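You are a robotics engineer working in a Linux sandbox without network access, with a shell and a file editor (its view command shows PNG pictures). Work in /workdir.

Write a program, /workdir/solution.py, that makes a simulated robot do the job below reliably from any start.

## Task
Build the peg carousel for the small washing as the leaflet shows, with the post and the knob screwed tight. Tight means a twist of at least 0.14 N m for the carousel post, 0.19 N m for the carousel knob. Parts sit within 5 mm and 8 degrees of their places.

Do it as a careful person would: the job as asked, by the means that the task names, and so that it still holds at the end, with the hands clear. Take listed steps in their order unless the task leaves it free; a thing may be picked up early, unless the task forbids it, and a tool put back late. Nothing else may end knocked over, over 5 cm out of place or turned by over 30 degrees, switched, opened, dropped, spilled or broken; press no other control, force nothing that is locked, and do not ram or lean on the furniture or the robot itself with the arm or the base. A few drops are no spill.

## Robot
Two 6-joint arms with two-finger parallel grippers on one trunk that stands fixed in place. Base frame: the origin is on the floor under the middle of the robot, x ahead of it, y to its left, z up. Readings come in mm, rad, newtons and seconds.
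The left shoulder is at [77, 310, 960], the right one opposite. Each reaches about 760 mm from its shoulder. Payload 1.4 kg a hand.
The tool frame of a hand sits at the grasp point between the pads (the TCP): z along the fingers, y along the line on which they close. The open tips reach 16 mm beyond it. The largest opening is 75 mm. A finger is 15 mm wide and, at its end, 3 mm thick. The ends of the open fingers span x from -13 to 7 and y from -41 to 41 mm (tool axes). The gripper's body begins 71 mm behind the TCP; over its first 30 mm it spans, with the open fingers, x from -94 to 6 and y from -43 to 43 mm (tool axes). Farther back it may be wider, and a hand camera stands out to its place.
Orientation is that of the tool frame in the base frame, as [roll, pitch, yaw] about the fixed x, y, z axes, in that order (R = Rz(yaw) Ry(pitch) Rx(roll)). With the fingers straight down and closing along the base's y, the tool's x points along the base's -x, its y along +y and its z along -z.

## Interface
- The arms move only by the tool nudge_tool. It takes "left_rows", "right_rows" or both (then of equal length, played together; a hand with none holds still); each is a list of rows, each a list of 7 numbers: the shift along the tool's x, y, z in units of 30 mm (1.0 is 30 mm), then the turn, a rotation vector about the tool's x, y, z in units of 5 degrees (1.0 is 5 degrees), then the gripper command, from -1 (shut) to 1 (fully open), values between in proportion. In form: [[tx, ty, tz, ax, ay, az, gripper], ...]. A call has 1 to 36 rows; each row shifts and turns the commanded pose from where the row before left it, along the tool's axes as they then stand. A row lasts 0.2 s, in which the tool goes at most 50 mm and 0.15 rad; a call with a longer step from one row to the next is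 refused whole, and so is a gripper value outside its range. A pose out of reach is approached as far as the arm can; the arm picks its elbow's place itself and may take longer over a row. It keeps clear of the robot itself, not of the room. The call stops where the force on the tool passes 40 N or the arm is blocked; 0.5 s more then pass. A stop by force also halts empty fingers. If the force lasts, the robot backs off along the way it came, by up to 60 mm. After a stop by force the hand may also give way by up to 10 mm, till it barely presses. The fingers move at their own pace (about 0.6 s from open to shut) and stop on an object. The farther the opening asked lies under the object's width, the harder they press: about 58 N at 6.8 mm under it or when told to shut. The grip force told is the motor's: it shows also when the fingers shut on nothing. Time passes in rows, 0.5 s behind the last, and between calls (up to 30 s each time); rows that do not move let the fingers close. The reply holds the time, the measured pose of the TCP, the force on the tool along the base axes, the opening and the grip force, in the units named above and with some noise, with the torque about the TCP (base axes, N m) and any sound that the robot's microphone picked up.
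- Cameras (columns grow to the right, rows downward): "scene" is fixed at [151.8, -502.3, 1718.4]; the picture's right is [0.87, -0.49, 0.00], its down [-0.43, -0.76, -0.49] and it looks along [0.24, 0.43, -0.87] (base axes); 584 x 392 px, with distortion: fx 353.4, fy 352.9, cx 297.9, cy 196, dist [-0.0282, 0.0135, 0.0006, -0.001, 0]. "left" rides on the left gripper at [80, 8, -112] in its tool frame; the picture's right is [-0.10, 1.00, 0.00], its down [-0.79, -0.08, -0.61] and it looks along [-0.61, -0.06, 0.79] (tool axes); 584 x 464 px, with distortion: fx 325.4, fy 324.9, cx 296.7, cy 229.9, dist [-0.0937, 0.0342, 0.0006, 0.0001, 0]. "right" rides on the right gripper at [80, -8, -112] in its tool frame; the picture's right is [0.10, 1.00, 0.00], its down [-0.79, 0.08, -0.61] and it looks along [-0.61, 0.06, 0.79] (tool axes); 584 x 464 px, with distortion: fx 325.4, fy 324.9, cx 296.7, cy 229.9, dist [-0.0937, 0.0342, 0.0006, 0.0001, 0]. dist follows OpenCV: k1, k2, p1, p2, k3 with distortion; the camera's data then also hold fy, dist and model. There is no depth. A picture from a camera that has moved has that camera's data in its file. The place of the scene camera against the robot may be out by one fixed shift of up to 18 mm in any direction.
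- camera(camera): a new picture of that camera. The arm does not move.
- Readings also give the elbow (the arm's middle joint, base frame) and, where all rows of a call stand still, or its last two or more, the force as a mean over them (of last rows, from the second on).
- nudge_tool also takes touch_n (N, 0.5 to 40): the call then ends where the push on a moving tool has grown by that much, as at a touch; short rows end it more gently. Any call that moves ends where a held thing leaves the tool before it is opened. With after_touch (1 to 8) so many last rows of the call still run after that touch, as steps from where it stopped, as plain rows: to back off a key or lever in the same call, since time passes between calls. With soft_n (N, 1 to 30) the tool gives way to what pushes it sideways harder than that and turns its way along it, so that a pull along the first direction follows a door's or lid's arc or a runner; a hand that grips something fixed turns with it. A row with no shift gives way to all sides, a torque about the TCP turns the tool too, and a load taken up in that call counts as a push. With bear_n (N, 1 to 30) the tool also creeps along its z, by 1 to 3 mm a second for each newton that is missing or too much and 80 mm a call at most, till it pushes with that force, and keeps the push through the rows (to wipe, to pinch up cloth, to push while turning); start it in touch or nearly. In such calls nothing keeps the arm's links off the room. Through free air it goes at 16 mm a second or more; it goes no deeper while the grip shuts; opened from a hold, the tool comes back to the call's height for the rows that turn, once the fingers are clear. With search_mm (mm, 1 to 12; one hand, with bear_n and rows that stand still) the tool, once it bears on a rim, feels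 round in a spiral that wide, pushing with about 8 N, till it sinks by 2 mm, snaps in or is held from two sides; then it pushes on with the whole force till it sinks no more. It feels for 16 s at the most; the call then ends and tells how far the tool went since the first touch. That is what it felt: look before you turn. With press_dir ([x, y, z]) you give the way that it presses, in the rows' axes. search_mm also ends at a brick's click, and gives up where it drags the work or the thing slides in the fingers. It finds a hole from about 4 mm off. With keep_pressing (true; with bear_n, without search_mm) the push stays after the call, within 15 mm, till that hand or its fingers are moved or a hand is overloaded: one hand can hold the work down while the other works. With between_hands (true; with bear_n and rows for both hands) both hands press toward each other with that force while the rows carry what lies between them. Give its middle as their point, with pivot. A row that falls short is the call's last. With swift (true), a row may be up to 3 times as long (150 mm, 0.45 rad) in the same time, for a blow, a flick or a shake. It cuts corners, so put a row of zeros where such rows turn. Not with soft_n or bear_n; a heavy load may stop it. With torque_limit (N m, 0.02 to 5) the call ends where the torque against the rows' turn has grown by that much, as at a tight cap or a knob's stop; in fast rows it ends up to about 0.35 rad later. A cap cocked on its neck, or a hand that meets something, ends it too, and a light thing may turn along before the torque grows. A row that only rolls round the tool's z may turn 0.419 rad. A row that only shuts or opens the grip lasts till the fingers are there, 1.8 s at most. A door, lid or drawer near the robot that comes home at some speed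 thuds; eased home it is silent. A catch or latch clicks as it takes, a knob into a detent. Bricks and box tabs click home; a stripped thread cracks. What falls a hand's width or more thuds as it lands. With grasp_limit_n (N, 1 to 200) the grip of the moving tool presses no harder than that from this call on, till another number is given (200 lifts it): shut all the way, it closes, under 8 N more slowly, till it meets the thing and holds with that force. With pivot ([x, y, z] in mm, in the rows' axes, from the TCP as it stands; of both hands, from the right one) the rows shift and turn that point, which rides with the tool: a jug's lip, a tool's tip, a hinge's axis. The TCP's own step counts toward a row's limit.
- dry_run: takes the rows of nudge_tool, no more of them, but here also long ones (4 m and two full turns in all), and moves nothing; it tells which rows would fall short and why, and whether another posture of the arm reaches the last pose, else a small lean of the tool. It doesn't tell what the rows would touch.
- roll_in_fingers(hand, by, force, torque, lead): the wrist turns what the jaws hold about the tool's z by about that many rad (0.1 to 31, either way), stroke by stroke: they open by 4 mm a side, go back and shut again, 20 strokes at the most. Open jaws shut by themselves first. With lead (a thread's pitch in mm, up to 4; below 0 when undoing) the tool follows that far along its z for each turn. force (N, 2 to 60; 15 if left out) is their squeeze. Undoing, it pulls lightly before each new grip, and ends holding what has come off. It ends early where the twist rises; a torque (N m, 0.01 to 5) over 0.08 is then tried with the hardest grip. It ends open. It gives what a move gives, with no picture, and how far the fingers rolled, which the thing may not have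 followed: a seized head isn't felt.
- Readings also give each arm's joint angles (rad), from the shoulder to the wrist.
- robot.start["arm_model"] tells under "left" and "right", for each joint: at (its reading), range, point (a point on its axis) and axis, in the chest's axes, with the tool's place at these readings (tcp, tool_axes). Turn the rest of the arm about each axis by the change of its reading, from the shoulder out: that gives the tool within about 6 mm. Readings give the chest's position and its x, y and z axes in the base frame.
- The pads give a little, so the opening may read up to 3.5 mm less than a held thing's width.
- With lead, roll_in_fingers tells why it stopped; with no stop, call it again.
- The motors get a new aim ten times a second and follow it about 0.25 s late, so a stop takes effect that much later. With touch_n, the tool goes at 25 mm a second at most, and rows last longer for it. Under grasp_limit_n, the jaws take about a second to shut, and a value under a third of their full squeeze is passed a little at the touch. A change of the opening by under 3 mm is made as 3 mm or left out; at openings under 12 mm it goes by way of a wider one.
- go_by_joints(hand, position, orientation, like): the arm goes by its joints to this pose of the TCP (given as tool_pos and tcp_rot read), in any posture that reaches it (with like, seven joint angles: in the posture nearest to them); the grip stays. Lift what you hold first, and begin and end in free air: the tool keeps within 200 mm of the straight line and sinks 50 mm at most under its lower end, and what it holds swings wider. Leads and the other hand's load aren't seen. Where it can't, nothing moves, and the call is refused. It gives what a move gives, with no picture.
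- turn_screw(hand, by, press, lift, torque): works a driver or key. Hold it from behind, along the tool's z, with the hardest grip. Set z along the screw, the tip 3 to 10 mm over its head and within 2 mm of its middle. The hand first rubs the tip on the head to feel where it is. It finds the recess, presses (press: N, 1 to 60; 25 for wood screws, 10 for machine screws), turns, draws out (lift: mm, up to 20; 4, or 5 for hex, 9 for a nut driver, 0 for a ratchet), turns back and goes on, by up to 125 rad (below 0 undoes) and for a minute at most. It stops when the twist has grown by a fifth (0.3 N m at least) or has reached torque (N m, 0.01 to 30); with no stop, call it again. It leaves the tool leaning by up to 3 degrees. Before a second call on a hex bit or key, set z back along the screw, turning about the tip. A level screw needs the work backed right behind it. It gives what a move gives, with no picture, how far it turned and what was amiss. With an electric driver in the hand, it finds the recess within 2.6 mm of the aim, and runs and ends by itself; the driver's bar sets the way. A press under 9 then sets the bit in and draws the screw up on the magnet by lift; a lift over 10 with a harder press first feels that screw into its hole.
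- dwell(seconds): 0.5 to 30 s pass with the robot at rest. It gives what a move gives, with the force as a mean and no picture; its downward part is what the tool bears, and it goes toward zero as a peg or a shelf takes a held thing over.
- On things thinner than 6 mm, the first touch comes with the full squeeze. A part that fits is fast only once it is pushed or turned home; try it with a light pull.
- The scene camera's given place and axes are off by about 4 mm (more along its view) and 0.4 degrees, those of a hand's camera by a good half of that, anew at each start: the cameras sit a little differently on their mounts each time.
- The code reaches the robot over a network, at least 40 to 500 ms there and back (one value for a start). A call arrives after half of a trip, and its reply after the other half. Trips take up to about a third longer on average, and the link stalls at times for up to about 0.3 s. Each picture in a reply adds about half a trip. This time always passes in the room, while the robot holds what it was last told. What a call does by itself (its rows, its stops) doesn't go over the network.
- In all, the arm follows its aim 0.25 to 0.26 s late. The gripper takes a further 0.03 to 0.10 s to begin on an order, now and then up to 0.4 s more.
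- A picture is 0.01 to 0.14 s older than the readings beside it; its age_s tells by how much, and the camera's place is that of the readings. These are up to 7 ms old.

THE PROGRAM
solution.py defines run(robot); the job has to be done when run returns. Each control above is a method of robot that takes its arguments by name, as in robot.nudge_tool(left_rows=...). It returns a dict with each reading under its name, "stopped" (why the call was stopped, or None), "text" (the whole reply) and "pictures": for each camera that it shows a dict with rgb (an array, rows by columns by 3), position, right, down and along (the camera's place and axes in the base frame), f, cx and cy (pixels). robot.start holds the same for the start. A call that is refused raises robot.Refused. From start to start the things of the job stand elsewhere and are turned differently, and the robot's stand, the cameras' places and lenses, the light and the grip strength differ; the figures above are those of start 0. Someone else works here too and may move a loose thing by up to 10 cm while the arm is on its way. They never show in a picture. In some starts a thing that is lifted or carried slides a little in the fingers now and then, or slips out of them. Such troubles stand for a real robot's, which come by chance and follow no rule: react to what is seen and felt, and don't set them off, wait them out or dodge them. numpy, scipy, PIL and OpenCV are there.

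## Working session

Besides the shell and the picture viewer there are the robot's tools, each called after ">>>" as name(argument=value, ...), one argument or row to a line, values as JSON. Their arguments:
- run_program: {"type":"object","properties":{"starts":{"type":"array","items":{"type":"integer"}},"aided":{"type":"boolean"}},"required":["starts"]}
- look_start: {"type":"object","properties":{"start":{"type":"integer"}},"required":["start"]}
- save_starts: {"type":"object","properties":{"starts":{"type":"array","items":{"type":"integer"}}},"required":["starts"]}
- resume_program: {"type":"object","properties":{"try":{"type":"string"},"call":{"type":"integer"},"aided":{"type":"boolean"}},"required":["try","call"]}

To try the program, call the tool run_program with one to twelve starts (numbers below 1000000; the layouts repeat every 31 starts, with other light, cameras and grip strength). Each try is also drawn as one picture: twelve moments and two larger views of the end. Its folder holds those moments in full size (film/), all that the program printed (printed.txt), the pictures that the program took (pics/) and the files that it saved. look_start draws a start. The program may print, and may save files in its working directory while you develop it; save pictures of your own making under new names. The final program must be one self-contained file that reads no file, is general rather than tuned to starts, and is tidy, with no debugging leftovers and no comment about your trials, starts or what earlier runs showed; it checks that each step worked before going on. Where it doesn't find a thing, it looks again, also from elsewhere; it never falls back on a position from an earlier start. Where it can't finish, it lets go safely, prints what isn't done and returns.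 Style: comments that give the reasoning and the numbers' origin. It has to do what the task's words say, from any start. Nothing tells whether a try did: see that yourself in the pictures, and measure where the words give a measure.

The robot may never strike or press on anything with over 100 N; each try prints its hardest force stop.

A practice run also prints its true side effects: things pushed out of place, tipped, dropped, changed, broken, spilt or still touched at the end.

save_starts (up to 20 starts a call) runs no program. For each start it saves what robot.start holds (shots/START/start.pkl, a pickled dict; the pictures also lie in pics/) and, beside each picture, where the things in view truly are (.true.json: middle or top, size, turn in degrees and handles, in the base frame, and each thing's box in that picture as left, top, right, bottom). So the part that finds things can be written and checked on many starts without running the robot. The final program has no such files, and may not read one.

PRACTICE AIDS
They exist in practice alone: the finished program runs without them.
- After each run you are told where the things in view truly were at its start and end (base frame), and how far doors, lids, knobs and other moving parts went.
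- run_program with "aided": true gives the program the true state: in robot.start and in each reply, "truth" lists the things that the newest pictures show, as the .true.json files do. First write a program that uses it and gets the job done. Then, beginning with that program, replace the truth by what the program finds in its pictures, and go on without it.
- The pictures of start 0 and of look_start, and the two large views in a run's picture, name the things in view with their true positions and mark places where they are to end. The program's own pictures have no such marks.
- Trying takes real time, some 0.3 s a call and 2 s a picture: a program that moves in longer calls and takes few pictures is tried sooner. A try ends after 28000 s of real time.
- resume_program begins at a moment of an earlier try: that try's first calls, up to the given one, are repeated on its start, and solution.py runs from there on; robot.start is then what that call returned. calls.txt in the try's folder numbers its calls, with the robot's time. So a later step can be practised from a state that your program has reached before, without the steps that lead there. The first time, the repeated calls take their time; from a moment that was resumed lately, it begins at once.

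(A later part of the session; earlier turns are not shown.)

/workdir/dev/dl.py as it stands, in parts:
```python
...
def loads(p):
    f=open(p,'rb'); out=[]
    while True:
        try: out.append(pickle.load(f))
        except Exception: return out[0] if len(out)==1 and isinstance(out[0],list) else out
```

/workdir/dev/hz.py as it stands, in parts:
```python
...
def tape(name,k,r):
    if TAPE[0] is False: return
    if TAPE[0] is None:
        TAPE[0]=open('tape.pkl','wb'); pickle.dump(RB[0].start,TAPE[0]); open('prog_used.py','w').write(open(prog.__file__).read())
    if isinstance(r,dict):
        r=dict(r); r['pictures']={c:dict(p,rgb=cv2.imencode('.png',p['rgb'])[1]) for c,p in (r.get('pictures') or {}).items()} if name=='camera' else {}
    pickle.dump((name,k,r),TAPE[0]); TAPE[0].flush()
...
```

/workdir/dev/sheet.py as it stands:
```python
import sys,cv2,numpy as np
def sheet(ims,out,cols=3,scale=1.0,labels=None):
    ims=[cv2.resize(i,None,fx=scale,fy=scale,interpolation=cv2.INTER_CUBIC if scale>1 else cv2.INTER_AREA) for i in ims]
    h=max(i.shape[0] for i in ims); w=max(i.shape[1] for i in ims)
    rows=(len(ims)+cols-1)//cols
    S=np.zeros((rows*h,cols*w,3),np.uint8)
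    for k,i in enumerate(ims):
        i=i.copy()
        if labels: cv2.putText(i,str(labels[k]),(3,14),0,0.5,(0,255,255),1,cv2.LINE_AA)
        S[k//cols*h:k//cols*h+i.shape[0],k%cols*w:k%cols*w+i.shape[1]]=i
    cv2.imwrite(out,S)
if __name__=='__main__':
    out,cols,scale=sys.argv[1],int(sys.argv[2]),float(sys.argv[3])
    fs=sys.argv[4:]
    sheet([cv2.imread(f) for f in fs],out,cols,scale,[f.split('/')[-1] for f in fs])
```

```bash
cd /workdir/dev; cat src/h_job.py
```

```text
# ----------------------------------------------------------------------------------- the job

ORDER = ("dish", "post", "hub", "arm", "disc", "knob", "peg")
SCREWED = {"post": 0.14, "knob": 0.19}  # N m, from the task
# For each part: what it sits on, and how high on that; the screwed ones as they sit before they are turned.
STACK = {"dish": ("foot", 20), "post": ("foot", 30), "hub": ("post", 150), "disc": ("hub", 38), "knob": ("post", 208)}
LEADS = {"arm": (TENON_X, 0, 0)}  # the point that goes in first, where that isn't the origin


class Builder(Mover):
    """The steps of the leaflet."""
    # Spots that cover the table as far as the hands reach, with the middle of each hand's half first.
    SPOTS = {"left": [(370, 490), (500, 490), (280, 490), (400, 620), (400, 360), (460, 220), (560, 350), (540, 630), (300, 200)],
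             "right": [(370, -110), (480, 20), (280, -110), (520, -130), (380, -240), (480, 180), (300, 20), (520, -260)]}

    # Finding

    def missing(self):
        counts = {**KIT, **dict.fromkeys(TRAYS, 1)}
        return [kind for kind, count in counts.items() if len(self.world.all(kind, doubted=False)) < count]

    def scan(self, hand, spot, distance, least_share, heading):
        """Looks at a spot and searches the picture for all that is missing; tells where it isn't sure."""
        try:
            if abs(hand.other.tool()[1, 3] - spot[1]) < 330:
                self.make_way(hand)
            self.watch(hand, np.array([*spot[:2], TRAY_Z + 15]), distance, 0, heading)
        except NoWay:
            return []
        picture = self.rig.shoot(hand)
        self.world.see(picture, hand.side, self.rig.openings(), most=30)
        finder = Finder(self.world, picture, hand.side, self.rig.openings(), least_share)
        finder.find_all()
        note("missing", self.missing(), np.array(finder.hints).round())
        return finder.hints

    def explore(self, hand, kinds, spots, least_share=0.8):
        """Views these spots, and from nearer whatever they hint at, till none of kinds is missing."""
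        followed = []
        for spot in spots:
            distance = 280
            while spot is not None and set(kinds) & set(self.missing()):
                ahead = least_share > 0.7 and distance == 280  # the first views show the parts' long sides
                hints = self.scan(hand, spot, distance, least_share, 0 if ahead else None)
                hints = [p for p in hints if np.linalg.norm(p - BASES[hand.side]) < 650
                         and all(np.linalg.norm(p - q) > 60 for q in followed)]
                spot, distance = next(iter(hints), None), 210
                followed += hints[:1]

    def survey(self):
        """The hands keep over the post's height till it is found, as all other parts are low."""
        world, left, right = self.world, self.hands["left"], self.hands["right"]
        self.explore(right, ("dish", "hub", "disc", "peg", "post", "foot"), self.SPOTS["right"])
        if world.one("post"):
            world.charted = TABLE_Z + 80
            self.fence()
        if world.one("foot"):  # seen by both hands, it ties their errors together
            self.scan(left, world.one("foot").T[:3, 3], 260, 0.8, 0)
        self.explore(left, ("arm", "knob", "foot"), self.SPOTS["left"])
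        for hand in (left, right):
            self.explore(hand, self.missing(), self.SPOTS[hand.side], 0.5)
        if not all(world.one(kind) for kind in ("foot", "post", "peg tray")):
            raise Trouble("not found: " + ", ".join(self.missing()))
        self.fence()
        world.charted = TABLE_Z

    def fence(self):
        """The leaflet stands behind the foot, beyond the trays; a wall along their far edges keeps the hands off it."""
        world = self.world
        far = max(apply(t.T, t.shape.corners)[:, 0].max() for t in world.things if t.kind in (*TRAYS, "foot"))
        T = at(far + 5, world.one("foot").T[1, 3] if world.one("foot") else 200, TABLE_Z)
        world.reset(world.one("leaflet") or world.add("leaflet", T, np.zeros((6, 6))), T, np.zeros((6, 6)))

    def search(self):
        """Finds again what was moved or dropped: round where it was last, then all over the table."""
        world = self.world
        for thing in [t for t in world.things if t.doubted]:
            spot = thing.T[:3, 3]
            nearer = sorted(self.hands.values(), key=lambda h: np.linalg.norm(spot - BASES[h.side]))
            for hand, turned in ((nearer[0], 0), (nearer[0], 50), (nearer[0], -50), (nearer[1], 0)):
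                if thing in world.things and thing.doubted:
                    hints = self.scan(hand, spot, 270, 0.7, bearing(spot - BASES[hand.side]) + turned)
                    self.explore(hand, [thing.kind], hints[:1], 0.6)
            for hand in nearer:
                self.explore(hand, [thing.kind], self.SPOTS[hand.side], 0.5)
        for thing in [t for t in world.things if t.doubted]:
            world.remove(thing)

    # The foot

    def place_foot(self):
        """The arms are short, so the foot is slid to where both hands reach all that has to go on it."""
        self.search()
        world, foot = self.world, self.world.one("foot")
        if foot is None:
            raise Trouble("the foot can't be found")
        room = [(t.shape, inv(t.T)) for t in world.things if t is not foot]

        def effort(T):
            total = 0
            for kind, z in (("dish", 20), ("post", 30), ("hub", 174), ("disc", 212), ("knob", 232), ("arm", 178), ("peg", 162)):
                out = {"arm": 31 - TENON_X, "peg": 31 - TENON_X + EYE_X}.get(kind, 0)
                seats = [T @ at(z=z, yaw=yaw) @ at(out) for yaw in range(0, 360, 20)]
                costs = [[c.min() for _, _, c in self.costs(hand, world.all(kind), seats)] for hand in self.hands.values()]
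                costs = np.minimum(np.min(costs, 0), [150 if t.lies() else 1000 for t in world.all(kind)])
                total += costs.max(initial=0) + costs.sum() / 6
            return total + 0.03 * apart(T, foot.T)

        def way_clear(T):
            rim = foot.shape.skin[foot.shape.skin[:, 2] < 20][::3]
            points = np.concatenate([apply(P, rim) for P in between(foot.T, T)])
            return all(shape.distance(apply(back, points)).min() > 4 for shape, back in room)

        places = [T for T in self.free_places(foot, [at(yaw=yaw_of(foot.T))], 20) if T[2, 3] == TABLE_Z and way_clear(T)]
        efforts = [effort(T) for T in places + [foot.T]]
        goal = (places + [foot.T])[np.argmin(efforts)]
        note("foot", foot.T[:2, 3], goal[:2, 3], min(efforts), efforts[-1], len(places))
        if apart(goal, foot.T) > 15:
            self.drag_foot(goal)

    def drag_foot(self, goal):
        """Slides the foot by its stud. It takes about 12 N, at which the soft arm trails by some 50 mm."""
        world, foot = self.world, self.world.one("foot")
        plan = self.plan([foot], [Target(world, None, goal)])
        if plan is None:
            raise Trouble("no hand can slide the foot")
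        hand, _, grasp, _ = plan
        self.grip(hand, foot, grasp)
        aim = world.place(foot)
        for _ in range(6):
            rest = (goal[:3, 3] - world.place(foot)[:3, 3]) * [1, 1, 0]
            if np.linalg.norm(rest) < 8 or not hand.holds():
                break
            aim = moved(aim, rest)
            hand.slide(raised(aim, 10) @ grasp.T, 10)

        def here():
            return at(*world.place(foot)[:2, 3], TABLE_Z, yaw_of(world.place(foot)))

        for _ in range(2):  # takes the pull off, so that the hand doesn't spring on when it opens
            hand.slide(here() @ grasp.T, 10)
        world.reset(foot, here(), spread([3, 3, 0.05], [0.03, 0.03, 0.01]))
        self.let_go(hand)
        self.rig.look(hand, foot)
        foot.doubted = not foot.sight
        if foot.doubted or apart(foot.T, goal) > 20:
            raise Trouble("the foot didn't get to its place")

    # Mounting

    def targets(self, kind, spins=(0,)):
        """The free places for a kind of part, with the hub spun by each of these angles."""
        world = self.world
        if kind == "arm":
            places = [(world.one("hub"), T @ at(-TENON_X, 0, 4)) for T in SOCKETS]
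        elif kind == "peg":
            places = [(arm, at(EYE_X, 0, -16, yaw)) for arm in world.all("arm") for yaw in (0, 180)]
        else:
            places = [(world.one(STACK[kind][0]), at(z=STACK[kind][1], yaw=yaw)) for yaw in range(0, 360, 15)]
        targets = []
        for parent, T in places:
            gap = min((apart(parent.T @ T, t.T) for t in world.all(kind, fitted=True)), default=50)
            if gap > 20:  # arms side by side leave room at the other sockets for a hand that comes level
                targets += [Target(world, parent, T, a, (30 + abs(a) / 5) * (a != 0) + 10 * (kind == "arm" and gap > 110))
                            for a in spins]
        return targets

    def choices(self, kind):
        """The loose parts to choose from, in groups. A lying arm goes in as early as it can, while there is room."""
        loose = self.world.all(kind, fitted=False)

        def covers(upper, lower):
            points = np.concatenate([apply(raised(lower.T, z), lower.shape.skin) for z in (6, 14, 22, 30)])
            return upper is not lower and upper.shape.distance(apply(inv(upper.T), points)).min() < 3

        lying = [t for t in loose if t.lies()]
        free = [t for t in lying if not any(covers(upper, t) for upper in loose)]
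        above = [t for t in loose if t not in lying and any(covers(t, lower) for lower in lying)]
        standing = [t for t in loose if t not in lying]
        return [group for group in ([free] if self.world.all("arm", fitted=True) else []) + [above, standing, free, lying] if group]

    def fetch(self, kind):
        """Takes a part that can then be brought to a free place, spinning the hub or re-laying the part if need be."""
        for _ in range(8):
            self.search()
            spinning = kind in ("arm", "peg") and self.world.all("arm", fitted=True)
            targets = self.targets(kind, range(-170, 181, 10) if spinning else (0,))
            for things in self.choices(kind):
                plan = self.plan(things, targets) or self.plan_relay(things, targets)
                if plan:
                    break
            else:
                raise Trouble(f"no {kind} is to be found where a hand can take it")
            hand, thing, grasp, target = plan
            if target.spin:
                self.spin(target.spin)
                continue
            self.take(hand, thing, grasp)
            if target.parent:
                return hand
            self.set_down(hand, target.T)
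        raise Trouble(f"the {kind} can't be brought within reach")

    def plan_relay(self, things, targets):
        """A plan that lays a part down at a free place, from where a hand can then bring it to one of targets."""
        for thing in things:
            rest = at(z=-self.world.floor(thing.T[:3, 3])) @ at(*-thing.T[:2, 3]) @ thing.T
            if not thing.lies() and thing.kind in ("peg", "post"):
                continue  # they would topple
            rest = RESTS["arm"][2][0] if thing.kind == "arm" and not thing.lies() else rest
            yaws = range(0, 360, 30) if thing.kind in ("arm", "peg", "post") else (0,)
            ghosts = [Thing(thing.kind, T, None) for T in self.free_places(thing, [at(yaw=a) @ rest for a in yaws], 45)]
            if not ghosts:
                continue
            hands, extra = self.hands.values(), np.array([[target.cost] for target in targets])
            second = np.min([[(c + extra).min() for _, _, c in self.costs(h, ghosts, [t.T for t in targets])] for h in hands], 0)
            first = np.min([next(self.costs(h, [thing], [g.T for g in ghosts]))[2].min(1) for h in hands], 0)
            for k in np.argsort(first + second)[:40]:
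                if first[k] + second[k] < np.inf and self.plan([ghosts[k]], targets, ignore=[thing]):
                    plan = self.plan([thing], [Target(self.world, None, ghosts[k].T)])
                    if plan:
                        note("relay", ghosts[k].T[:3, 3])
                        return plan
        return None

    def best_target(self, hand):
        """The easiest free place for the part as it now sits in the fingers."""
        thing, drop = hand.held, HEIGHTS[hand.held.kind][1]
        room, local = Room(hand, other=False), cached(hand_balls, round(hand.width + 16))
        options = []
        for target in self.targets(thing.kind):
            T = target.T @ inv(thing.T)
            poses = [raised(T, 3), raised(T, 3) @ BACK, raised(T, drop)]
            if thing.kind in SCREWED:  # a place from which the thread can be started is better
                target.cost += min(strain(hand, [target.T @ at(yaw=-45) @ inv(thing.T)]), 50)
            options.append((strain(hand, poses, 0.015) + target.cost, poses, target))
        for cost, poses, target in sorted(options, key=lambda o: o[0]):
            if cost < np.inf and all(room.clearance(hand.joints(T), local) > 0 for T in poses):
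                return target
        raise NoWay(f"the {thing.kind} sits so in the fingers that it can't be brought in")

    def mount(self, kind):
        world, (_, drop, rim) = self.world, HEIGHTS[kind]
        hand = next((h for h in self.hands.values() if h.held), None) or self.fetch(kind)
        thing, target = hand.held, self.best_target(hand)
        parent, seat = target.parent, target.seat
        self.make_way(hand)
        hand.travel(parent.T @ raised(seat, drop) @ inv(thing.T))
        self.look_at_load(hand, parent)
        self.insert(hand, parent, seat, rim)
        if kind in SCREWED:
            self.start_thread(hand, parent.T @ raised(seat, -1.5))
        pivot = adjoint(at(TENON_X, 0, 11) if kind == "arm" else np.eye(4))
        play = spread([0.5, 0.5, 0.5], [1, 2, 2] if kind in YAW_SIGMA else [1, 1, 0.01])
        # An arm hangs down by 4 degrees, as far as its tenon's play allows.
        droop = at(TENON_X + 7) @ turn(y=3) @ at(-TENON_X - 7) if kind == "arm" else np.eye(4)
        world.seat(thing, parent, seat @ droop, pivot @ play @ pivot.T)
        thing.fitted = True
        self.let_go(hand)
        world.shaken(0.3, 1)
        world.rocked([parent] if kind == "peg" else world.all("arm") if kind == "disc" else [])
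        self.rig.look(hand, thing, parent)
        note("after", thing.sight, to_step(inv(parent.T @ seat) @ thing.T) / [1, 1, 1, DEG, DEG, DEG])

    def insert(self, hand, parent, seat, rim):
        thing, point = hand.held, LEADS.get(hand.held.kind, (0, 0, 0))
        # A hand's own camera can't see the lower end of the post, nor what a level hand brings in.
        eye = hand.other if thing.kind == "post" or hand.tool()[2, 2] > -0.4 else hand
        hover, ray = rim + (6 if thing.kind == "post" else 3), hand.tool()[:3, 1]

        def lower(height, pace):
            hand.slide(parent.T @ raised(seat, height) @ inv(thing.T), pace)
            self.rig.look(eye, parent, thing)
            miss = self.miss(thing, parent, seat, point)
            note("lowered to", height, miss, hand.reading("contact_force"))
            return miss

        for tries in range(5):
            for _ in range(0 if eye is hand else 1 if tries else 2):  # one view alone doesn't tell the depth
                ray = self.watch(eye, apply(parent.T @ seat, point) + (rim + 15) * UP, 190, across=ray)
                self.rig.look(eye, parent, thing)
                note("view", ray, self.miss(thing, parent, seat, point))
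            note("aligned", self.align(hand, eye, parent, seat, hover, point, 0.4 if thing.kind in ("arm", "peg", "disc") else 0.8))
            if parent.sight is False and thing.kind != "hub" or thing.sight is False or not hand.holds():
                raise Trouble(f"the {thing.kind} or its place can't be made out")
            if rim < 6 or lower(rim - 5, 3)[2] < rim - 2.2:
                miss = lower(-1.5, 5)
                if miss[2] < 1.5 and np.hypot(miss[0], miss[1]) < 2:
                    return
            hand.slide(parent.T @ raised(seat, hover + 4) @ inv(thing.T), 5)
            self.world.loosen([thing], spread(0.3, [0.1, 0.7, 0.1]), np.eye(4))  # a push turns it between the pads
            self.world.shaken(0.3, 0.5)
            self.world.rocked([parent] if thing.kind == "peg" else [])
        raise Trouble(f"the {thing.kind} doesn't go in")

    # Screwing

    def start_thread(self, hand, T):
        """Turns the held part on as far as the wrist goes, so that it can't topple when it is let go."""
        room, local = Room(hand, other=True), cached(hand_balls, round(hand.width + 16))
        poses = (T @ at(yaw=-angle) @ inv(hand.held.T) for angle in range(0, 121, 4))
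        poses = list(itertools.takewhile(lambda P: strain(hand, (P, P @ BACK)) < np.inf
                                         and room.clearance(hand.joints(P), local) > 0, poses))
        note("start thread", 4 * len(poses))
        if len(poses) > 3:
            hand.glide(poses + poses[-1:], torque_limit=0.12)

    def plan_strokes(self, thing):
        """The hand, pitch and headings (falling, as a screw is tightened) of the longest clear stroke."""
        best = (0,)
        centre, local = at(*thing.T[:3, 3]), cached(hand_balls, ROUND_GRIPS[thing.kind][0] + 14)
        for hand, pitch in itertools.product(self.hands.values(), range(0, 51, 5)):
            room = Room(hand, [thing], other=False)
            headings = bearing(centre[:3, 3] - BASES[hand.side]) + np.arange(90, -91, -6)

            def free(heading):
                T = centre @ round_grip(thing.kind, heading, pitch)
                return strain(hand, (T, raised(T, 4), raised(T, -7))) < np.inf and room.clearance(hand.joints(T), local) > 0.5

            for usable, run in itertools.groupby(headings, free):
                run = list(run)
                if usable and len(run) - pitch / 10 > best[0]:
                    best = (len(run) - pitch / 10, hand, pitch, run)
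        if best[0] < 2:
            raise Trouble(f"no hand can turn the {thing.kind}")
        return best[1:]

    def screw(self, kind):
        world, thing = self.world, self.world.one(kind)
        hand, pitch, headings = self.plan_strokes(thing)
        note("strokes", hand.side, pitch, headings[0], headings[-1])
        self.make_way(hand)
        width, middle = ROUND_GRIPS[kind][0], headings[len(headings) // 2]

        def grasp(heading):
            return at(*thing.T[:3, 3]) @ round_grip(kind, heading, pitch)

        def heading():
            return middle + wrap(bearing(np.cross(hand.tool()[:3, 1], UP)) - middle)

        def stroke(end, step, **options):
            return hand.glide([grasp(h) for h in np.linspace(heading(), end, 2 + int(abs(end - heading()) / step))], **options)

        def holds_twist():
            start = heading()
            for ahead in (3, 5, 7):
                hand.glide([grasp(start - ahead)] * 4)
                note("proof", start - ahead - heading(), hand.reading("ft_torque"), hand.reading("contact_force"))
                if hand.reading("ft_torque")[2] > 0.3:
                    return True
            return False

        hand.travel(raised(grasp(middle), 4), 75)
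        self.rig.look(hand, thing, world.one("dish"))
        hand.asked = width + 14
        hand.arrive(grasp(middle), tries=2)
        turned, tight = 0, False
        while not tight:
            if turned > 8 * 360:
                raise Trouble(f"the {kind} doesn't get tight")
            stroke(headings[0], 6)
            hand.set_opening(0)
            if abs(hand.reading("opening") - width + 1) > 3.2:
                raise Trouble(f"the fingers missed the {kind}")
            while not tight:
                stopped = stroke(headings[-1], 4, torque_limit=0.12)
                tight = (stopped or hand.reading("ft_torque")[2] > 0.22) and holds_twist()
                if not stopped:
                    break
            angle = headings[0] - heading()
            turned += angle
            note("stroke", turned, tight, hand.reading("ft_torque"), hand.reading("opening"))
            if tight:
                hand.glide([grasp(heading())] * 2)
            hand.set_opening(75 if tight else width + 14)
            hand.settle()
            world.loosen([thing], spread([0.05, 0.05, 0.4], 0.01), motion=at(z=-angle / 360 * (turned < 5 * 360)))
            world.shaken(3 if tight else 1.5, 3)
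            self.rig.look(hand, thing, *world.all("hub", fitted=True), world.one("dish"))
            note("height", thing.T[:3, 3])

    # The whole

    def recover(self, give_back):
        """After a trouble: notes what was dropped, frees the hands and, if so told, puts back what they hold."""
        world = self.world
        for hand in self.hands.values():
            thing = hand.held
            if thing:
                self.rig.look(hand)
                if not hand.holds() or thing.sight is False and thing.kind == "dish":
                    T = world.place(thing)
                    world.reset(thing, at(*T[:2, 3], world.floor(T[:3, 3]), yaw_of(T)), spread([5, 5, 0.5], [1, 1, 5]))
                    thing.doubted, thing = True, None
            if thing is None and hand.asked < 10:
                hand.set_opening(hand.reading("opening") + 16)
            if Room(hand).clearance(world.joints[hand.side], hand.outline()) < 4:
                T = raised(hand.tool(), HEIGHTS[thing.kind][1]) if thing else hand.tool() @ BACK
                if hand.reaches(T):
                    hand.slide(T, 6)
            if thing and give_back:
                self.set_down(hand, hand.home)

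    def attempt(self, step, *arguments):
        for tries in range(1, 7):
            try:
                return step(*arguments)
            except Trouble as trouble:
                print(f"again: {trouble}")
                note("TROUBLE", trouble)
                if tries == 6:
                    raise
                with contextlib.suppress(Trouble):
                    self.recover(give_back=tries % 2 == 0 or isinstance(trouble, NoWay))

    def build(self):
        self.survey()
        self.attempt(self.place_foot)
        for kind in ORDER:
            while len(self.world.all(kind, fitted=True)) < KIT[kind]:
                note("=====", kind)
                self.attempt(self.mount, kind)
            if kind in SCREWED:
                note("=====", "screw", kind)
                self.attempt(self.screw, kind)
        for hand in self.hands.values():
            self.park(hand)


def note(*words):
    pass
```

```bash
cd /workdir/dev; cat hz.py lg.sh ov.py rp.py ed.py build.py; ls /workdir /workdir/dev
```

```text
"""dev harness: call counting, checkpoints, logs"""
import os, traceback
from dl import *
class Counted:
    def __init__(s,robot,n=0): s.rb=robot; s.start=robot.start; s.Refused=robot.Refused; s.n=n; s.truth=robot.start.get('truth'); s.pics=0; s.t=robot.start.get('time_s',0)
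    def __getattr__(s,name):
        f=getattr(s.rb,name)
        def g(**k):
            s.n+=1
            try: r=f(**k)
            except s.Refused as e: tape(name,k,str(e)); raise
            tape(name,k,r)
            if r.get('truth'): s.truth=r['truth']
            if name=='camera': s.pics+=1
            s.t=r.get('time_s',s.t)
            extra=[l for l in r.get('text','').split('\n') if l and not l.startswith(('left_','right_','time_s','chest','truth','left joints','right joints'))]
            if name!='camera' and (extra or r.get('stopped')): log('TEXT',extra,'| stopped' if r.get('stopped') else '')
            return r
        return g
TAPE=[None]
def tape(name,k,r):
    if TAPE[0] is False: return
    if TAPE[0] is None:
        TAPE[0]=open('tape.pkl','wb'); pickle.dump(RB[0].start,TAPE[0]); open('prog_used.py','w').write(open(prog.__file__).read())
    if isinstance(r,dict):
        r=dict(r); r['pictures']={c:dict(p,rgb=cv2.imencode('.png',p['rgb'])[1]) for c,p in (r.get('pictures') or {}).items()} if name=='camera' else {}
    pickle.dump((name,k,r),TAPE[0]); TAPE[0].flush()
LOG=[None]; RB=[None]; LOOKS=[]
def log(*a):
    if LOG[0] is None: LOG[0]=open('log.txt','w')
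    print('[%d %.0fs]'%(RB[0].n,RB[0].t) if RB[0] else '',*a,file=LOG[0],flush=True)
def say(*a): log(*a); print(*a)
_fit=World.fit; _see=World.see; FITS=[]
def fit(s,picture,side,thing,others,*a,**k):
    f=_fit(s,picture,side,thing,others,*a,**k)
    if f.count>=12: FITS.append('%s%s %.2f%s/%.1f'%((thing.kind[:5] if thing else 'fing'),'*' if thing and thing.holder else '',f.quality,'' if f.colour>.6 else '(c%.1f)'%f.colour,np.linalg.norm(f.step[:3])))
    return f
def see(s,picture,side,openings,*a,**k):
    FITS.clear(); r=_see(s,picture,side,openings,*a,**k)
    if RB[0]:
        log('look',len(LOOKS),side,' '.join(FITS)); back=inv(s.tool(side)@s.mount(side))
        LOOKS.append(dict(pic=RB[0].pics,side=side,open=dict(openings),tools={h:back@s.tool(h) for h in BASES},things=[(t.kind,back@s.place(t)) for t in s.things],lens=(picture.focal,picture.centre,picture.dist)))
        TAPE[0] is False or (cv2.imwrite('look%03d.png'%(len(LOOKS)-1),picture.rgb[...,::-1]),pickle.dump(LOOKS[-1],open('looks.pkl','ab')))
    return r
World.fit=fit; World.see=see
def checkpoint(obj,name):
    rig=getattr(obj,'rig',obj); rb=rig.robot; rig.robot=None
    pickle.dump((obj,rb.n),open('ck_%s.pkl'%name,'wb')); rig.robot=rb; log('CHECKPOINT',name,rb.n)
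def begin(robot,ck=None):
    if ck:
        obj,n=pickle.load(open(ck,'rb')); RB[0]=Counted(robot,n); rig=getattr(obj,'rig',obj); rig.robot=RB[0]
        for t in rig.world.things: t.shape=SHAPES[t.kind]
        for h in rig.hands.values(): h.__dict__.setdefault('sure',False)
        return obj
    RB[0]=Counted(robot); return RB[0]
def compare(world,kinds=None):
    out=[]
    for k,T,t in truth_poses(RB[0].truth or []):
        if kinds and k not in kinds or not world.all(k): continue
        c=lambda th:apply(world.place(th),(th.shape.low+th.shape.high)/2)
        th=min(world.all(k),key=lambda th:np.linalg.norm(c(th)-t['centre']))
        out.append('%s %s tilt %s yaw %s d%s'%(k,np.array(t['centre']),t['tilt'],t['yaw'],(c(th)-t['centre']).round(1)))
    return '; '.join(out)
_arr=Hand.arrive
def arrive(s,T,*a,**k):
    q=s.joints(T); es=[]; send=s.send
    def snd(*a,**k):
        r=send(*a,**k); es.append(' '.join('%5.2f'%v for v in (q-s.world.joints[s.side])/DEG)); return r
    s.send=snd
    try: m=_arr(s,T,*a,**k)
    finally: del s.send
    log('arrive',s.side,'%.2f'%m,(q/DEG).round(0),s.way,' | '.join(es)); return m
Hand.arrive=arrive
def st(h): return '%s p%s op %.1f F%s M%s'%(h.side,h.tool()[:3,3].round(1),h.reading('opening'),h.reading('contact_force'),h.reading('ft_torque'))
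def deg(s): return (s*[1,1,1,1/DEG,1/DEG,1/DEG]).round(2)

def _note(*a): log(*[np.round(x,2) if isinstance(x,(np.ndarray,float)) else x for x in a])
prog.note=_note
def survey(M):
    W=M.world; seed(W,RB[0].truth)
    for h in M.hands.values():
        for hd,p in ((0,0),(35 if h.side=='right' else -35,25)):
            c=W.one('arm tray' if h.side=='left' else 'peg tray').T[:3,3]
            h.travel(pose(pointing(hd,p)[:3,:3],[c[0]-120,c[1],1000 if h.side=='right' else 960])); M.rig.look(h)
def steps(M,names):
    W=M.world
    for i,n in enumerate(names.split()):
        log('=====',n)
        try:
            if n.startswith('screw'): M.screw(W.one(n[5:]))
            else:
                try: M.mount(n.rstrip('0123456789'))
                except Trouble as e:
                    if "isn't where" not in str(e): raise
                    say(e)
                    for th in W.things:
                        c=[T for k,T,t in truth_poses(RB[0].truth) if k==th.kind and not any(apart(T,o.T)<8 for o in W.all(k))]
                        if th.sight is False and c: W.reset(th,c[0],spread([1,1,.05],[.03,.03,1]))
                    M.mount(n.rstrip('0123456789'))
        except Exception: say(n,traceback.format_exc()[-400:]); checkpoint(M,'fail'); return
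        log(compare(W,[n.rstrip('0123456789'),'foot'])[:600]); checkpoint(M,n)
RAW=[]
_shoot=Rig.shoot
def record():
    def shoot(s,hand):
        d=s.robot.camera(camera=hand.side)["pictures"][hand.side]; picture=Picture(d)
        s.world.follow(hand.side, joints_for(hand.side, picture.given @ inv(s.world.mounts[hand.side])))
        RAW.append((hand.side,dict(d),dict(s.world.joints),s.openings())); pickle.dump((RB[0].start,RAW),open('raw.pkl','wb'))
        return picture
    Rig.shoot=shoot
def listing(W):
    TP=truth_poses(RB[0].truth or []); out=[]
    for th in W.things:
        c=apply(W.place(th),(th.shape.low+th.shape.high)/2); m=[(np.linalg.norm(c-t['centre']),t) for k,T,t in TP if k==th.kind]
        n=th.kind+('?' if th.doubted else '')+('' if tilt_of(th.T)<3 else '(%.0f)'%tilt_of(th.T))
        if m: d,tt=min(m,key=lambda x:x[0]); out.append('%s:%.0f%s'%(n,d,'' if abs(tt['tilt']-tilt_of(th.T))<5 else '!T'))
        else: out.append(n)
    return ' '.join(out)
def full(robot,stop=None):
    M=Builder(begin(robot)); W=M.world; t0=time.time()
    sv=Builder.survey
    def survey(s):
        sv(s); log('SURVEY',listing(W))
        if stop=='survey': raise Trouble('stop')
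    Builder.survey=survey
    try: M.build(); say('DONE %.0fs real'%(time.time()-t0))
    except Exception:
        log(traceback.format_exc()); say('FAIL',traceback.format_exc().split('\n')[-2][-150:],[k for k in ORDER if W.all(k,fitted=True)][-1:]); log(listing(W))
    checkpoint(M,'end')
#!/bin/bash
# lg.sh RUN [from-pattern] [to-pattern] ; LOOK=1 shows looks
f=$(ls -d /workdir/runs/$1*)/log.txt
sed -n "/${2:-.}/,/${3:-ZZZZ}/p" $f | { if [ -z "$LOOK" ]; then grep -v "\] look\|\] arrive\|CHECKPOINT"; else sed 's/\(arrive [a-z]* [0-9.]* \[[^]]*\]\).*/\1/'; fi; } | cut -c1-${W:-170}
"""python ov.py RUN out cols scale ids... ; id may be N or N:x,y,w (crop in upright picture); prefix r for raw"""
from dl import *
import glob
run=glob.glob('/workdir/runs/%s*'%sys.argv[1])[0]; L=loads(run+'/looks.pkl'); ims=[]; sc=float(sys.argv[3])
for a in sys.argv[4:]:
    raw=a[0]=='r'; a=a.lstrip('r'); i=int(a.split(':')[0]); i%=len(L); l=L[i]; f,c,d=l['lens']
    P=Picture(dict(rgb=cv2.imread(run+'/look%03d.png'%i)[...,::-1].copy(),f=f[0],fy=f[1],cx=c[0],cy=c[1],dist=d,right=[1,0,0],down=[0,1,0],along=[0,0,1],position=[0,0,0]))
    B=[] if raw else [(hand_outline(l['open'][h]),l['tools'][h]) for h in BASES]+[(SHAPES[k],T) for k,T in l['things']]
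    if B: B.append((finger_edges(l['open'][l['side']]),l['tools'][l['side']]))
    if ':' in a:
        x,y,w=map(int,a.split(':')[1].split(',')); k=max(1,round(584*sc/w)); im=overlay(P,B,k); h=w*464//584
        x=min(max(x-w//2,0),584-w); y=min(max(y-h//2,0),464-h); im=im[k*y:k*(y+h),k*x:k*(x+w)]
    else: im=overlay(P,B,2)
    ims.append(cv2.resize(im,(int(584*sc),int(464*sc)),interpolation=cv2.INTER_AREA))
sheet(ims,'/workdir/v/a.png',int(sys.argv[2]),1,sys.argv[4:])
"""replay(run, n): runs the program snapshot of a run offline up to call n and returns the Builder"""
import sys,glob,importlib.util,os,pickle
def replay(run,n,current=False):
    d=glob.glob('/workdir/runs/%s*'%run)[0]
    if not current:
        spec=importlib.util.spec_from_file_location('prog',d+'/prog_used.py'); m=importlib.util.module_from_spec(spec); sys.modules['prog']=m; spec.loader.exec_module(m)
    import hz,cv2
    ck='/tmp/rp_%s_%d.pkl'%(os.path.basename(d),n)
    T=hz.loads(d+'/tape.pkl'); hz.TAPE[0]=False; hz.LOG[0]=open('/tmp/rp_log.txt','w')
    class Stop(BaseException): pass
    class Fake:
        class Refused(Exception): pass
        start=T[0]; i=0; limit=n
        def __getattr__(s,name):
            def g(**k):
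                if s.i>=s.limit: raise Stop
                s.i+=1; nm,kk,r=T[s.i]; assert nm==name,(s.i,nm,name)
                if isinstance(r,str): raise s.Refused(r)
                return dict(r,pictures={c:dict(p,rgb=cv2.imdecode(p['rgb'],1)) for c,p in r['pictures'].items()})
            return g
    fake=Fake()
    if os.path.exists(ck) and not current:
        M=pickle.load(open(ck,'rb')); fake.i=n; M.rig.robot=hz.RB[0]=hz.Counted(fake,n)
        for t in M.world.things: t.shape=hz.SHAPES[t.kind]
    else:
        M=hz.Builder(hz.begin(fake))
        try: M.build()
        except Stop: pass
        rb=M.rig.robot; M.rig.robot=None; pickle.dump(M,open(ck,'wb')); M.rig.robot=rb
    fake.limit=10**9; M.tape=T
    return M
def sub(p,*pairs):
    p='/workdir/dev/src/'+p; s=open(p).read()
    for a,b in zip(pairs[::2],pairs[1::2]):
        assert s.count(a)>=1,a; s=s.replace(a,b)
    open(p,'w').write(s)
def cut(p,a,b,new):
    p='/workdir/dev/src/'+p; s=open(p).read(); i=s.index(a); j=s.index(b,i) if b else len(s)
    open(p,'w').write(s[:i]+new+s[j:])
import glob,sys
s=''.join(open(f).read() for f in sorted(glob.glob('/workdir/dev/src/*.py')))
open('/workdir/dev/prog.py','w').write(s)
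/workdir:
dev
pics
runs
shots
solution.py
start0
v

/workdir/dev:
__pycache__
b0.pkl
b1.pkl
b2.pkl
build.py
bundle.py
bundle2.py
dl.py
e1.py
ed.py
errfit.py
ex.py
feas.py
feas2.py
fing.py
fing2.py
fitgeo.py
geo.py
hz.py
kin.py
lg.sh
ov.py
prog.py
q.py
rp.py
sheet.py
side.py
src
src_026
src_028
t1.py
t2.py
t3.py
t4.py
t5.py
util.py
vis.py
```

```bash
cd /workdir/dev; ./lg.sh 029_start0 "screw post" | cut -c1-150 | head -120
```

```text
[100 253s] ===== screw post
[100 253s] strokes left 0 55.29 -124.71
[110 288s] stroke 178.96 False [-0.27, 0.03, 0.02] 12.8
[112 289s] height [372.97  82.05 783.69]
[116 308s] stroke 357.76 False [-0.15, -0.14, 0.03] 12.8
[118 309s] height [374.8   82.7  782.75]
[122 328s] stroke 536.71 False [-0.2, 0.2, 0.05] 12.8
[124 329s] height [376.4   83.26 781.91]
[128 348s] stroke 715.81 False [-0.19, 0.23, -0.02] 12.8
[130 349s] height [378.32  82.82 781.37]
[134 368s] stroke 894.65 False [-0.15, -0.28, 0.07] 12.8
[136 369s] height [378.96  82.53 780.73]
[140 388s] stroke 1073.85 False [-0.15, 0.16, 0.0] 12.8
[142 389s] height [381.2   82.4  780.14]
[146 408s] stroke 1252.77 False [-0.11, -0.16, 0.08] 12.8
[148 409s] height [383.1  83.5 779.8]
[152 428s] stroke 1431.77 False [-0.14, -0.07, 0.03] 12.8
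[154 429s] height [383.3   83.89 779.1 ]
[157 449s] TEXT ['stopped in row 35 (left hand): the torque grew by the amount asked; the commanded pose is now the measured one'] | stopped
[158 450s] proof -1.1 [-0.19, 0.16, 0.14] [4.3, -3.1, -3.4]
[159 452s] proof -1.06 [-0.1, 0.03, 0.1] [-0.7, 1.9, -10.5]
[160 453s] proof -1.69 [-0.16, 0.23, 0.26] [4.5, -2.7, -2.1]
[161 456s] stroke 1609.93 False [-0.24, -0.12, -0.02] 12.6
[164 458s] height [377.9   81.48 778.6 ]
[167 468s] TEXT ['stopped in row 4 (left hand): the torque grew by the amount asked; the commanded pose is now the measured one'] | stopped
[168 470s] proof -1.61 [-0.07, 0.05, 0.06] [1.5, 2.2, -0.1]
[169 471s] proof -2.17 [0.14, 0.35, 0.09] [5.1, 0.0, 5.3]
[170 472s] proof -2.97 [0.23, 0.15, 0.27] [-1.2, 0.3, -0.4]
[172 484s] TEXT ['stopped in row 8 (left hand): the torque grew by the amount asked; the commanded pose is now the measured one'] | stopped
[173 485s] proof -2.13 [-0.07, 0.44, 0.22] [2.9, -5.2, 1.3]
[174 487s] proof -2.24 [-0.01, 0.64, 0.21] [2.3, -6.5, 4.2]
[175 488s] proof -3.2 [-0.1, 0.4, 0.37] [-1.4, -4.3, -0.8]
[175 488s] stroke 1789.42 True [-0.1, 0.4, 0.37] 12.8
[179 491s] height [377.9   81.46 778.1 ]
[179 491s] ===== hub
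[179 491s] plan 44.66 right hub grasp 30 spin 0
[189 510s] in hand [ 0.11  0.02  0.33  0.17 -0.02 -0.5 ]
[211 545s] aligned [ 7.35 -1.93 57.38]
[213 547s] lowered to 47 [14.09 -3.26 52.54] [1.4, -2.0, 17.2]
[234 576s] aligned [ 2.33 -0.81 55.48]
[236 578s] lowered to 47 [ 3.68 -0.77 53.73] [-0.8, -3.2, 19.8]
[253 601s] aligned [ 1.38 -0.6  54.95]
[255 602s] lowered to 47 [ 2.9  -0.75 53.11] [-1.3, -1.5, 18.9]
[276 632s] aligned [ 1.7  -1.65 56.82]
[278 634s] lowered to 47 [ 1.96 -1.81 54.94] [-0.8, -0.8, 12.2]
[299 663s] aligned [-0.8  -0.54 53.75]
[301 665s] lowered to 47 [-2.93 -0.79 46.29] [2.5, 2.2, 2.5]
[303 668s] lowered to -1.5 [29.64 -3.93 31.62] [-5.0, -5.8, 24.3]
[304 672s] TROUBLE the hub doesn't go in
[319 691s] aligned [ 0.17 -0.74 57.05]
[321 694s] lowered to 47 [ 8.28 -2.53 52.97] [1.3, -1.8, 11.4]
[338 716s] aligned [ 0.87 -1.35 54.12]
[340 718s] lowered to 47 [ 7.18 -1.5  53.28] [0.3, -1.0, 10.9]
[360 745s] aligned [ 1.07 -1.7  55.88]
[362 747s] lowered to 47 [ 3.06 -1.49 49.3 ] [2.0, 0.7, 0.9]
[364 750s] lowered to -1.5 [19.28 -5.82 12.36] [2.8, 1.5, 0.8]
[378 770s] aligned [ 1.02 -1.39 53.99]
[380 772s] lowered to 47 [ 0.63 -1.69 46.99] [2.1, 3.1, 0.3]
[382 776s] lowered to -1.5 [19.74 -4.88 12.31] [2.7, 2.5, 1.0]
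[398 798s] aligned [ 1.43 -1.71 54.51]
[400 800s] lowered to 47 [ 1.36 -1.15 48.  ] [2.1, 2.1, 0.0]
[402 804s] lowered to -1.5 [20.03 -6.3  12.2 ] [2.0, 2.8, 0.8]
[403 808s] TROUBLE the hub doesn't go in
[413 824s] plan 42.45 right hub grasp 30 spin 0
[422 835s] in hand [-0.53 -0.14  0.43 -0.17  0.31  0.25]
[445 872s] aligned [ 1.14 -1.69 57.37]
[447 874s] lowered to 47 [ 9.43 -4.42 52.27] [1.9, -0.4, 11.2]
[462 894s] aligned [-0.12 -0.76 53.91]
[464 896s] lowered to 47 [ 6.23 -2.04 52.88] [0.7, 0.6, 10.0]
[469 902s] aligned [-0.27 -0.55 54.2 ]
[471 904s] lowered to 47 [-4.38  1.09 54.5 ] [1.1, 0.7, 8.8]
[492 934s] aligned [ 4.91 -1.51 59.67]
[494 935s] lowered to 47 [ 8.7  -2.85 56.53] [-0.6, -1.4, 9.5]
[499 942s] aligned [-0.6  -0.2  56.36]
[501 944s] lowered to 47 [ 4.65 -1.13 58.64] [-0.4, -0.5, 7.2]
[502 946s] TROUBLE the hub doesn't go in
[507 953s] view [-0.09 -0.94 -0.34] [ 1.13  1.9  69.27]
[509 959s] view [ 0.88 -0.33 -0.34] [ 1.08  1.89 69.85]
[529 985s] aligned [ 2.68 -1.17 60.41]
[531 987s] lowered to 47 [ 7.14 -1.08 58.88] [-0.4, -2.6, 8.0]
[534 994s] view [-0.09 -0.94 -0.34] [-1.47  2.24 57.76]
[554 1020s] aligned [ 2.09 -0.34 58.49]
[556 1022s] lowered to 47 [ 6.18 -0.67 58.51] [-1.7, -2.2, 6.6]
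[559 1029s] view [ 0.88 -0.33 -0.34] [-1.4   1.43 57.04]
[567 1039s] aligned [ 0.65 -0.33 55.97]
[569 1041s] lowered to 47 [ 3.72 -0.7  57.39] [-1.0, 1.0, 4.9]
[572 1049s] view [-0.1  -0.98 -0.17] [-1.26  1.76 55.03]
[592 1074s] aligned [ 6.56 -2.08 64.42]
[594 1076s] lowered to 47 [-0.54 -0.9  55.74] [1.8, 2.8, -0.3]
[597 1084s] view [ 0.85 -0.32 -0.42] [ 1.72 -1.11 57.18]
[618 1112s] aligned [11.09 -4.89 88.38]
[620 1114s] lowered to 47 [-0.38 -0.57 73.39] [1.8, 2.0, 0.0]
[621 1116s] TROUBLE the hub doesn't go in
[622 1116s] TROUBLE the hub sits so in the fingers that it can't be brought in
[623 1116s] TROUBLE the hub sits so in the fingers that it can't be brought in
[623 1116s] Traceback (most recent call last):
  File "/workdir/dev/hz.py", line 126, in full
    try: M.build(); say('DONE %.0fs real'%(time.time()-t0))
         ~~~~~~~^^
  File "/workdir/dev/prog.py", line 2167, in build
    self.attempt(self.mount, kind)
    ~~~~~~~~~~~~^^^^^^^^^^^^^^^^^^
  File "/workdir/dev/prog.py", line 2152, in attempt
    return step(*arguments)
  File "/workdir/dev/prog.py", line 1990, in mount
    thing, target = hand.held, self.best_target(hand)
                               ~~~~~~~~~~~~~~~~^^^^^^
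  File "/workdir/dev/prog.py", line 1985, in best_target
    raise NoWay(f"the {thing.kind} sits so in the fingers that it can't be brought in")
prog.NoWay: the hub sits so in the fingers that it can't be brought in

[623 1116s] FAIL prog.NoWay: the hub sits so in the fingers that it can't be brought in ['post']
[623 1116s] peg:13 peg:13 peg:13 peg:13 hub(103):11!T disc:12 peg tray dish:41 peg:13 peg:12 post leaflet knob arm:12 arm:11 arm:12 arm:11 arm:11 arm 
```

```bash
cd /workdir/dev; ./lg.sh 029_start1 "screw post" "===== hub" | cut -c1-150 | tail -22;  ./lg.sh 029_start9 "screw post" "===== hub" | cut -c1-150 | tail -22; ls /workdir/runs/029_start1 | grep -v look
```

```text
[114 294s] ===== screw post
[114 294s] strokes left 0 53.78 -126.22
[123 332s] stroke 179.54 False [0.1, 0.49, 0.02] 12.9
[125 334s] height [346.66  89.86 783.04]
[129 356s] stroke 358.77 False [-0.21, 0.34, 0.03] 12.9
[131 357s] height [346.84  89.99 782.15]
[135 378s] stroke 538.27 False [0.24, 0.54, 0.02] 12.9
[137 381s] height [347.93  89.37 781.39]
[141 402s] stroke 718.05 False [0.28, 0.32, 0.02] 12.9
[143 403s] height [347.07  88.42 780.71]
[147 425s] stroke 897.71 False [0.24, 0.52, 0.01] 12.9
[149 427s] height [347.1   88.15 780.17]
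[153 453s] stroke 1077.35 False [0.28, 0.39, 0.05] 12.9
[155 456s] height [347.7   87.52 779.61]
[159 477s] stroke 1256.81 False [-0.07, 0.3, 0.03] 12.9
[161 479s] height [347.79  87.58 778.93]
[165 499s] TEXT ['stopped in row 6 (left hand): the torque grew by the amount asked; the commanded pose is now the measured one'] | stopped
[166 501s] proof -2.5 [0.27, 0.86, 0.18] [3.3, -5.1, 14.6]
[167 502s] proof -3.54 [0.11, 0.79, 0.31] [3.2, -3.7, 13.6]
[167 502s] stroke 1411.05 True [0.11, 0.79, 0.31] 12.9
[171 507s] height [346.76  86.21 778.5 ]
[171 507s] ===== hub
[307 751s] strokes left 0 66.04 -113.96
[307 751s] TROUBLE there is no clear way for the hand
[307 751s] strokes left 0 66.04 -113.96
[307 751s] TROUBLE there is no clear way for the hand
[307 751s] Traceback (most recent call last):
  File "/workdir/dev/hz.py", line 126, in full
    try: M.build(); say('DONE %.0fs real'%(time.time()-t0))
         ~~~~~~~^^
  File "/workdir/dev/prog.py", line 2170, in build
    self.attempt(self.screw, kind)
    ~~~~~~~~~~~~^^^^^^^^^^^^^^^^^^
  File "/workdir/dev/prog.py", line 2152, in attempt
    return step(*arguments)
  File "/workdir/dev/prog.py", line 2098, in screw
    hand.travel(raised(grasp(middle), 4), 75)
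    ~~~~~~~~~~~^^^^^^^^^^^^^^^^^^^^^^^^^^^^^^
  File "/workdir/dev/prog.py", line 1431, in travel
    raise NoWay("there is no clear way for the hand")
prog.NoWay: there is no clear way for the hand

[307 751s] FAIL prog.NoWay: there is no clear way for the hand ['post']
[307 751s] hub:13 disc:14 dish(3):15 peg:12 peg:13 peg:13 peg:13 peg:13 peg:12 peg tray foot(3):21 post(11) leaflet arm:10 arm:10 arm:10 arm:10 arm tr
calls.txt
ck_end.pkl
film
film.png
log.txt
pics
printed.txt
prog_used.py
solution.py
tape.pkl
```

```bash
cd /workdir/dev; cat > /tmp/a.py <<'E'
from dl import *
T=loads('/workdir/runs/029_start0/tape.pkl')
last=None
for i in range(155,190):
    nm,k,r=T[i]
    if isinstance(r,str): continue
    tr=[t for t in r.get('truth') or [] if any(w in t['name'] for w in('foot','post'))]
    print(i,nm,len(k.get('left_rows',[])),k.get('torque_limit'),r.get('left_tcp_rot'),r.get('left_tool_pos'),r.get('left_ft_torque'),[(t['name'][-4:],t['centre'],t['yaw'],t['tilt']) for t in tr] if nm=='camera' else '')
    if tr: last=tr
print(last)
E
python3 /tmp/a.py 2>&1 || (cp /tmp/a.py t6.py; python3 t6.py)
```

```text
Traceback (most recent call last):
  File "/tmp/a.py", line 1, in <module>
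    from dl import *
ModuleNotFoundError: No module named 'dl'
155 nudge_tool 31 None [-3.044, 0.042, -2.264] [391.2, 60.6, 959.9] [0.02, 0.01, -0.03] 
156 nudge_tool 1 None [-3.046, 0.041, -2.246] [390.3, 60.9, 959.4] [0.06, 0.21, -0.02] 
157 nudge_tool 36 0.12 [3.056, 0.089, 1.819] [398.2, 50.6, 957.3] [0.0, 0.3, -0.04] 
158 nudge_tool 4 None [3.055, 0.085, 1.786] [396.3, 50.0, 959.0] [-0.19, 0.16, 0.14] 
159 nudge_tool 4 None [3.053, 0.086, 1.75] [396.8, 49.0, 959.1] [-0.1, 0.03, 0.1] 
160 nudge_tool 4 None [3.049, 0.086, 1.726] [396.9, 48.2, 959.1] [-0.16, 0.23, 0.26] 
161 nudge_tool 13 0.12 [3.051, 0.012, 0.923] [386.5, 48.9, 961.2] [-0.24, -0.12, -0.02] 
162 nudge_tool 1 None [3.039, -0.01, 0.899] [391.5, 49.9, 965.6] [-0.01, 0.01, -0.01] 
163 go_by_joints 0 None [3.034, -0.014, 0.89] [392.5, 49.8, 965.4] [-0.03, 0.05, 0.03] 
164 camera 0 None None None None [('foot', [383.0, 71.0, 771.0], 145.0, 0)]
165 nudge_tool 32 None [-3.038, 0.039, -2.265] [385.2, 59.1, 961.7] [0.0, 0.04, -0.03] 
166 nudge_tool 1 None [-3.045, 0.039, -2.248] [384.4, 59.6, 961.7] [0.25, -0.16, -0.01] 
167 nudge_tool 36 0.12 [-3.049, 0.054, -2.328] [386.3, 59.5, 961.0] [0.15, 0.15, -0.25] 
168 nudge_tool 4 None [-3.047, 0.058, -2.352] [387.4, 58.7, 961.4] [-0.07, 0.05, 0.06] 
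169 nudge_tool 4 None [-3.049, 0.061, -2.377] [388.1, 58.5, 960.8] [0.14, 0.35, 0.09] 
170 nudge_tool 4 None [-3.049, 0.061, -2.398] [388.3, 58.7, 960.4] [0.23, 0.15, 0.27] 
171 nudge_tool 36 0.12 [3.046, 0.098, 1.501] [387.8, 40.4, 960.7] [-0.18, 0.33, 0.29] 
172 nudge_tool 8 0.12 [3.021, 0.065, 0.962] [382.4, 35.2, 962.8] [0.37, 0.09, -0.07] 
173 nudge_tool 4 None [3.03, 0.057, 0.948] [380.8, 36.5, 963.2] [-0.07, 0.44, 0.22] 
174 nudge_tool 4 None [3.025, 0.054, 0.915] [380.5, 37.2, 963.6] [-0.01, 0.64, 0.21] 
175 nudge_tool 4 None [3.025, 0.051, 0.897] [380.7, 37.2, 963.6] [-0.1, 0.4, 0.37] 
176 nudge_tool 2 None [3.039, 0.049, 0.911] [381.1, 38.0, 962.7] [-0.22, -0.05, -0.1] 
177 nudge_tool 1 None [3.038, -0.016, 0.932] [387.4, 48.3, 963.9] [-0.06, 0.02, 0.0] 
178 go_by_joints 0 None [3.042, -0.016, 0.923] [387.1, 48.9, 962.9] [0.03, 0.0, 0.0] 
179 camera 0 None None None None [('foot', [375.0, 49.0, 771.0], 95.0, 0)]
180 nudge_tool 30 None [3.082, 0.351, -2.889] [272.1, 400.0, 1027.7] [0.04, 0.03, 0.01] 
181 nudge_tool 0 None [3.082, 0.353, -2.885] [272.4, 400.1, 1027.6] [-0.03, 0.05, -0.02] 
182 camera 0 None None None None [('foot', [375.0, 49.0, 771.0], 95.0, 0)]
183 nudge_tool 0 None [3.082, 0.352, -2.883] [272.4, 400.1, 1027.5] [-0.01, 0.04, 0.0] 
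184 nudge_tool 0 None [3.082, 0.352, -2.883] [272.3, 400.1, 1027.5] [0.01, 0.05, -0.02] 
185 camera 0 None None None None [('foot', [375.0, 49.0, 771.0], 95.0, 0)]
186 nudge_tool 0 None [3.082, 0.352, -2.883] [272.3, 400.1, 1027.5] [0.02, 0.05, 0.01] 
187 nudge_tool 0 None [3.082, 0.352, -2.883] [272.3, 400.1, 1027.5] [-0.01, 0.05, -0.04] 
188 nudge_tool 0 None [3.082, 0.352, -2.883] [272.3, 400.1, 1027.5] [-0.02, 0.04, 0.01] 
189 camera 0 None None None None [('foot', [375.0, 49.0, 771.0], 95.0, 0)]
[{'name': 'carousel foot', 'centre': [375.0, 49.0, 771.0], 'size': [150.0, 150.0, 32.0], 'yaw': 95.0, 'tilt': 0, 'foot_top_z': [755.0, 787.0]}]
```

```bash
cd /workdir/dev; cat > t6.py <<'E'
from dl import *
for run in ('029_start0','029_start1'):
  T=loads('/workdir/runs/%s/tape.pkl'%run)
  print(run); last=None
  for i in range(60,215):
    nm,k,r=T[i]
    if isinstance(r,str) or nm!='camera': continue
    tr=[(t['name'][-4:],t['centre'],t['yaw'],t['tilt']) for t in r.get('truth') or [] if any(w in t['name'] for w in('foot','post'))]
    if tr!=last: print(i,tr)
    last=tr
E
python3 t6.py; cat /workdir/runs/029_start1/printed.txt | head -20
```

```text
029_start0
60 [('foot', [382.0, 74.0, 771.0], -154.0, 0)]
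118 [('foot', [384.0, 74.0, 771.0], -157.0, 0)]
124 [('foot', [385.0, 75.0, 771.0], -159.0, 0)]
130 [('foot', [387.0, 75.0, 771.0], -162.0, 0)]
136 [('foot', [388.0, 74.0, 771.0], -163.0, 0)]
142 [('foot', [390.0, 74.0, 771.0], -166.0, 0)]
148 [('foot', [392.0, 75.0, 771.0], -169.0, 0)]
154 [('foot', [392.0, 76.0, 771.0], -170.0, 0)]
164 [('foot', [383.0, 71.0, 771.0], 145.0, 0)]
179 [('foot', [375.0, 49.0, 771.0], 95.0, 0)]
029_start1
61 [('foot', [343.0, 70.0, 771.0], 111.0, 0), ('post', [542.0, -261.0, 866.0], -96.0, 0)]
75 [('foot', [343.0, 70.0, 771.0], 111.0, 0), ('post', [544.0, -260.0, 921.0], -96.0, 0)]
77 [('foot', [343.0, 70.0, 771.0], 111.0, 0)]
125 [('foot', [343.0, 70.0, 771.0], 110.0, 0)]
137 [('foot', [345.0, 69.0, 771.0], 109.0, 0)]
143 [('foot', [344.0, 68.0, 771.0], 107.0, 0)]
149 [('foot', [343.0, 68.0, 771.0], 107.0, 0)]
155 [('foot', [344.0, 68.0, 771.0], 106.0, 0)]
171 [('foot', [343.0, 66.0, 771.0], 104.0, 0)]
176 [('foot', [343.0, 66.0, 771.0], 104.0, 0), ('post', [343.0, 66.0, 885.0], -21.0, 0)]
185 [('foot', [343.0, 66.0, 771.0], 104.0, 0)]
again: the arm sits so in the fingers that it can't be brought in
again: there is no clear way for the hand
again: the arm or its place can't be made out
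again: the arm fell short of a pose
again: the arm doesn't go in
again: the arm doesn't go in
again: there is no clear way for the hand
again: there is no clear way for the hand
again: the arm sits so in the fingers that it can't be brought in
again: the arm sits so in the fingers that it can't be brought in
FAIL prog.NoWay: the arm sits so in the fingers that it can't be brought in ['arm']
```

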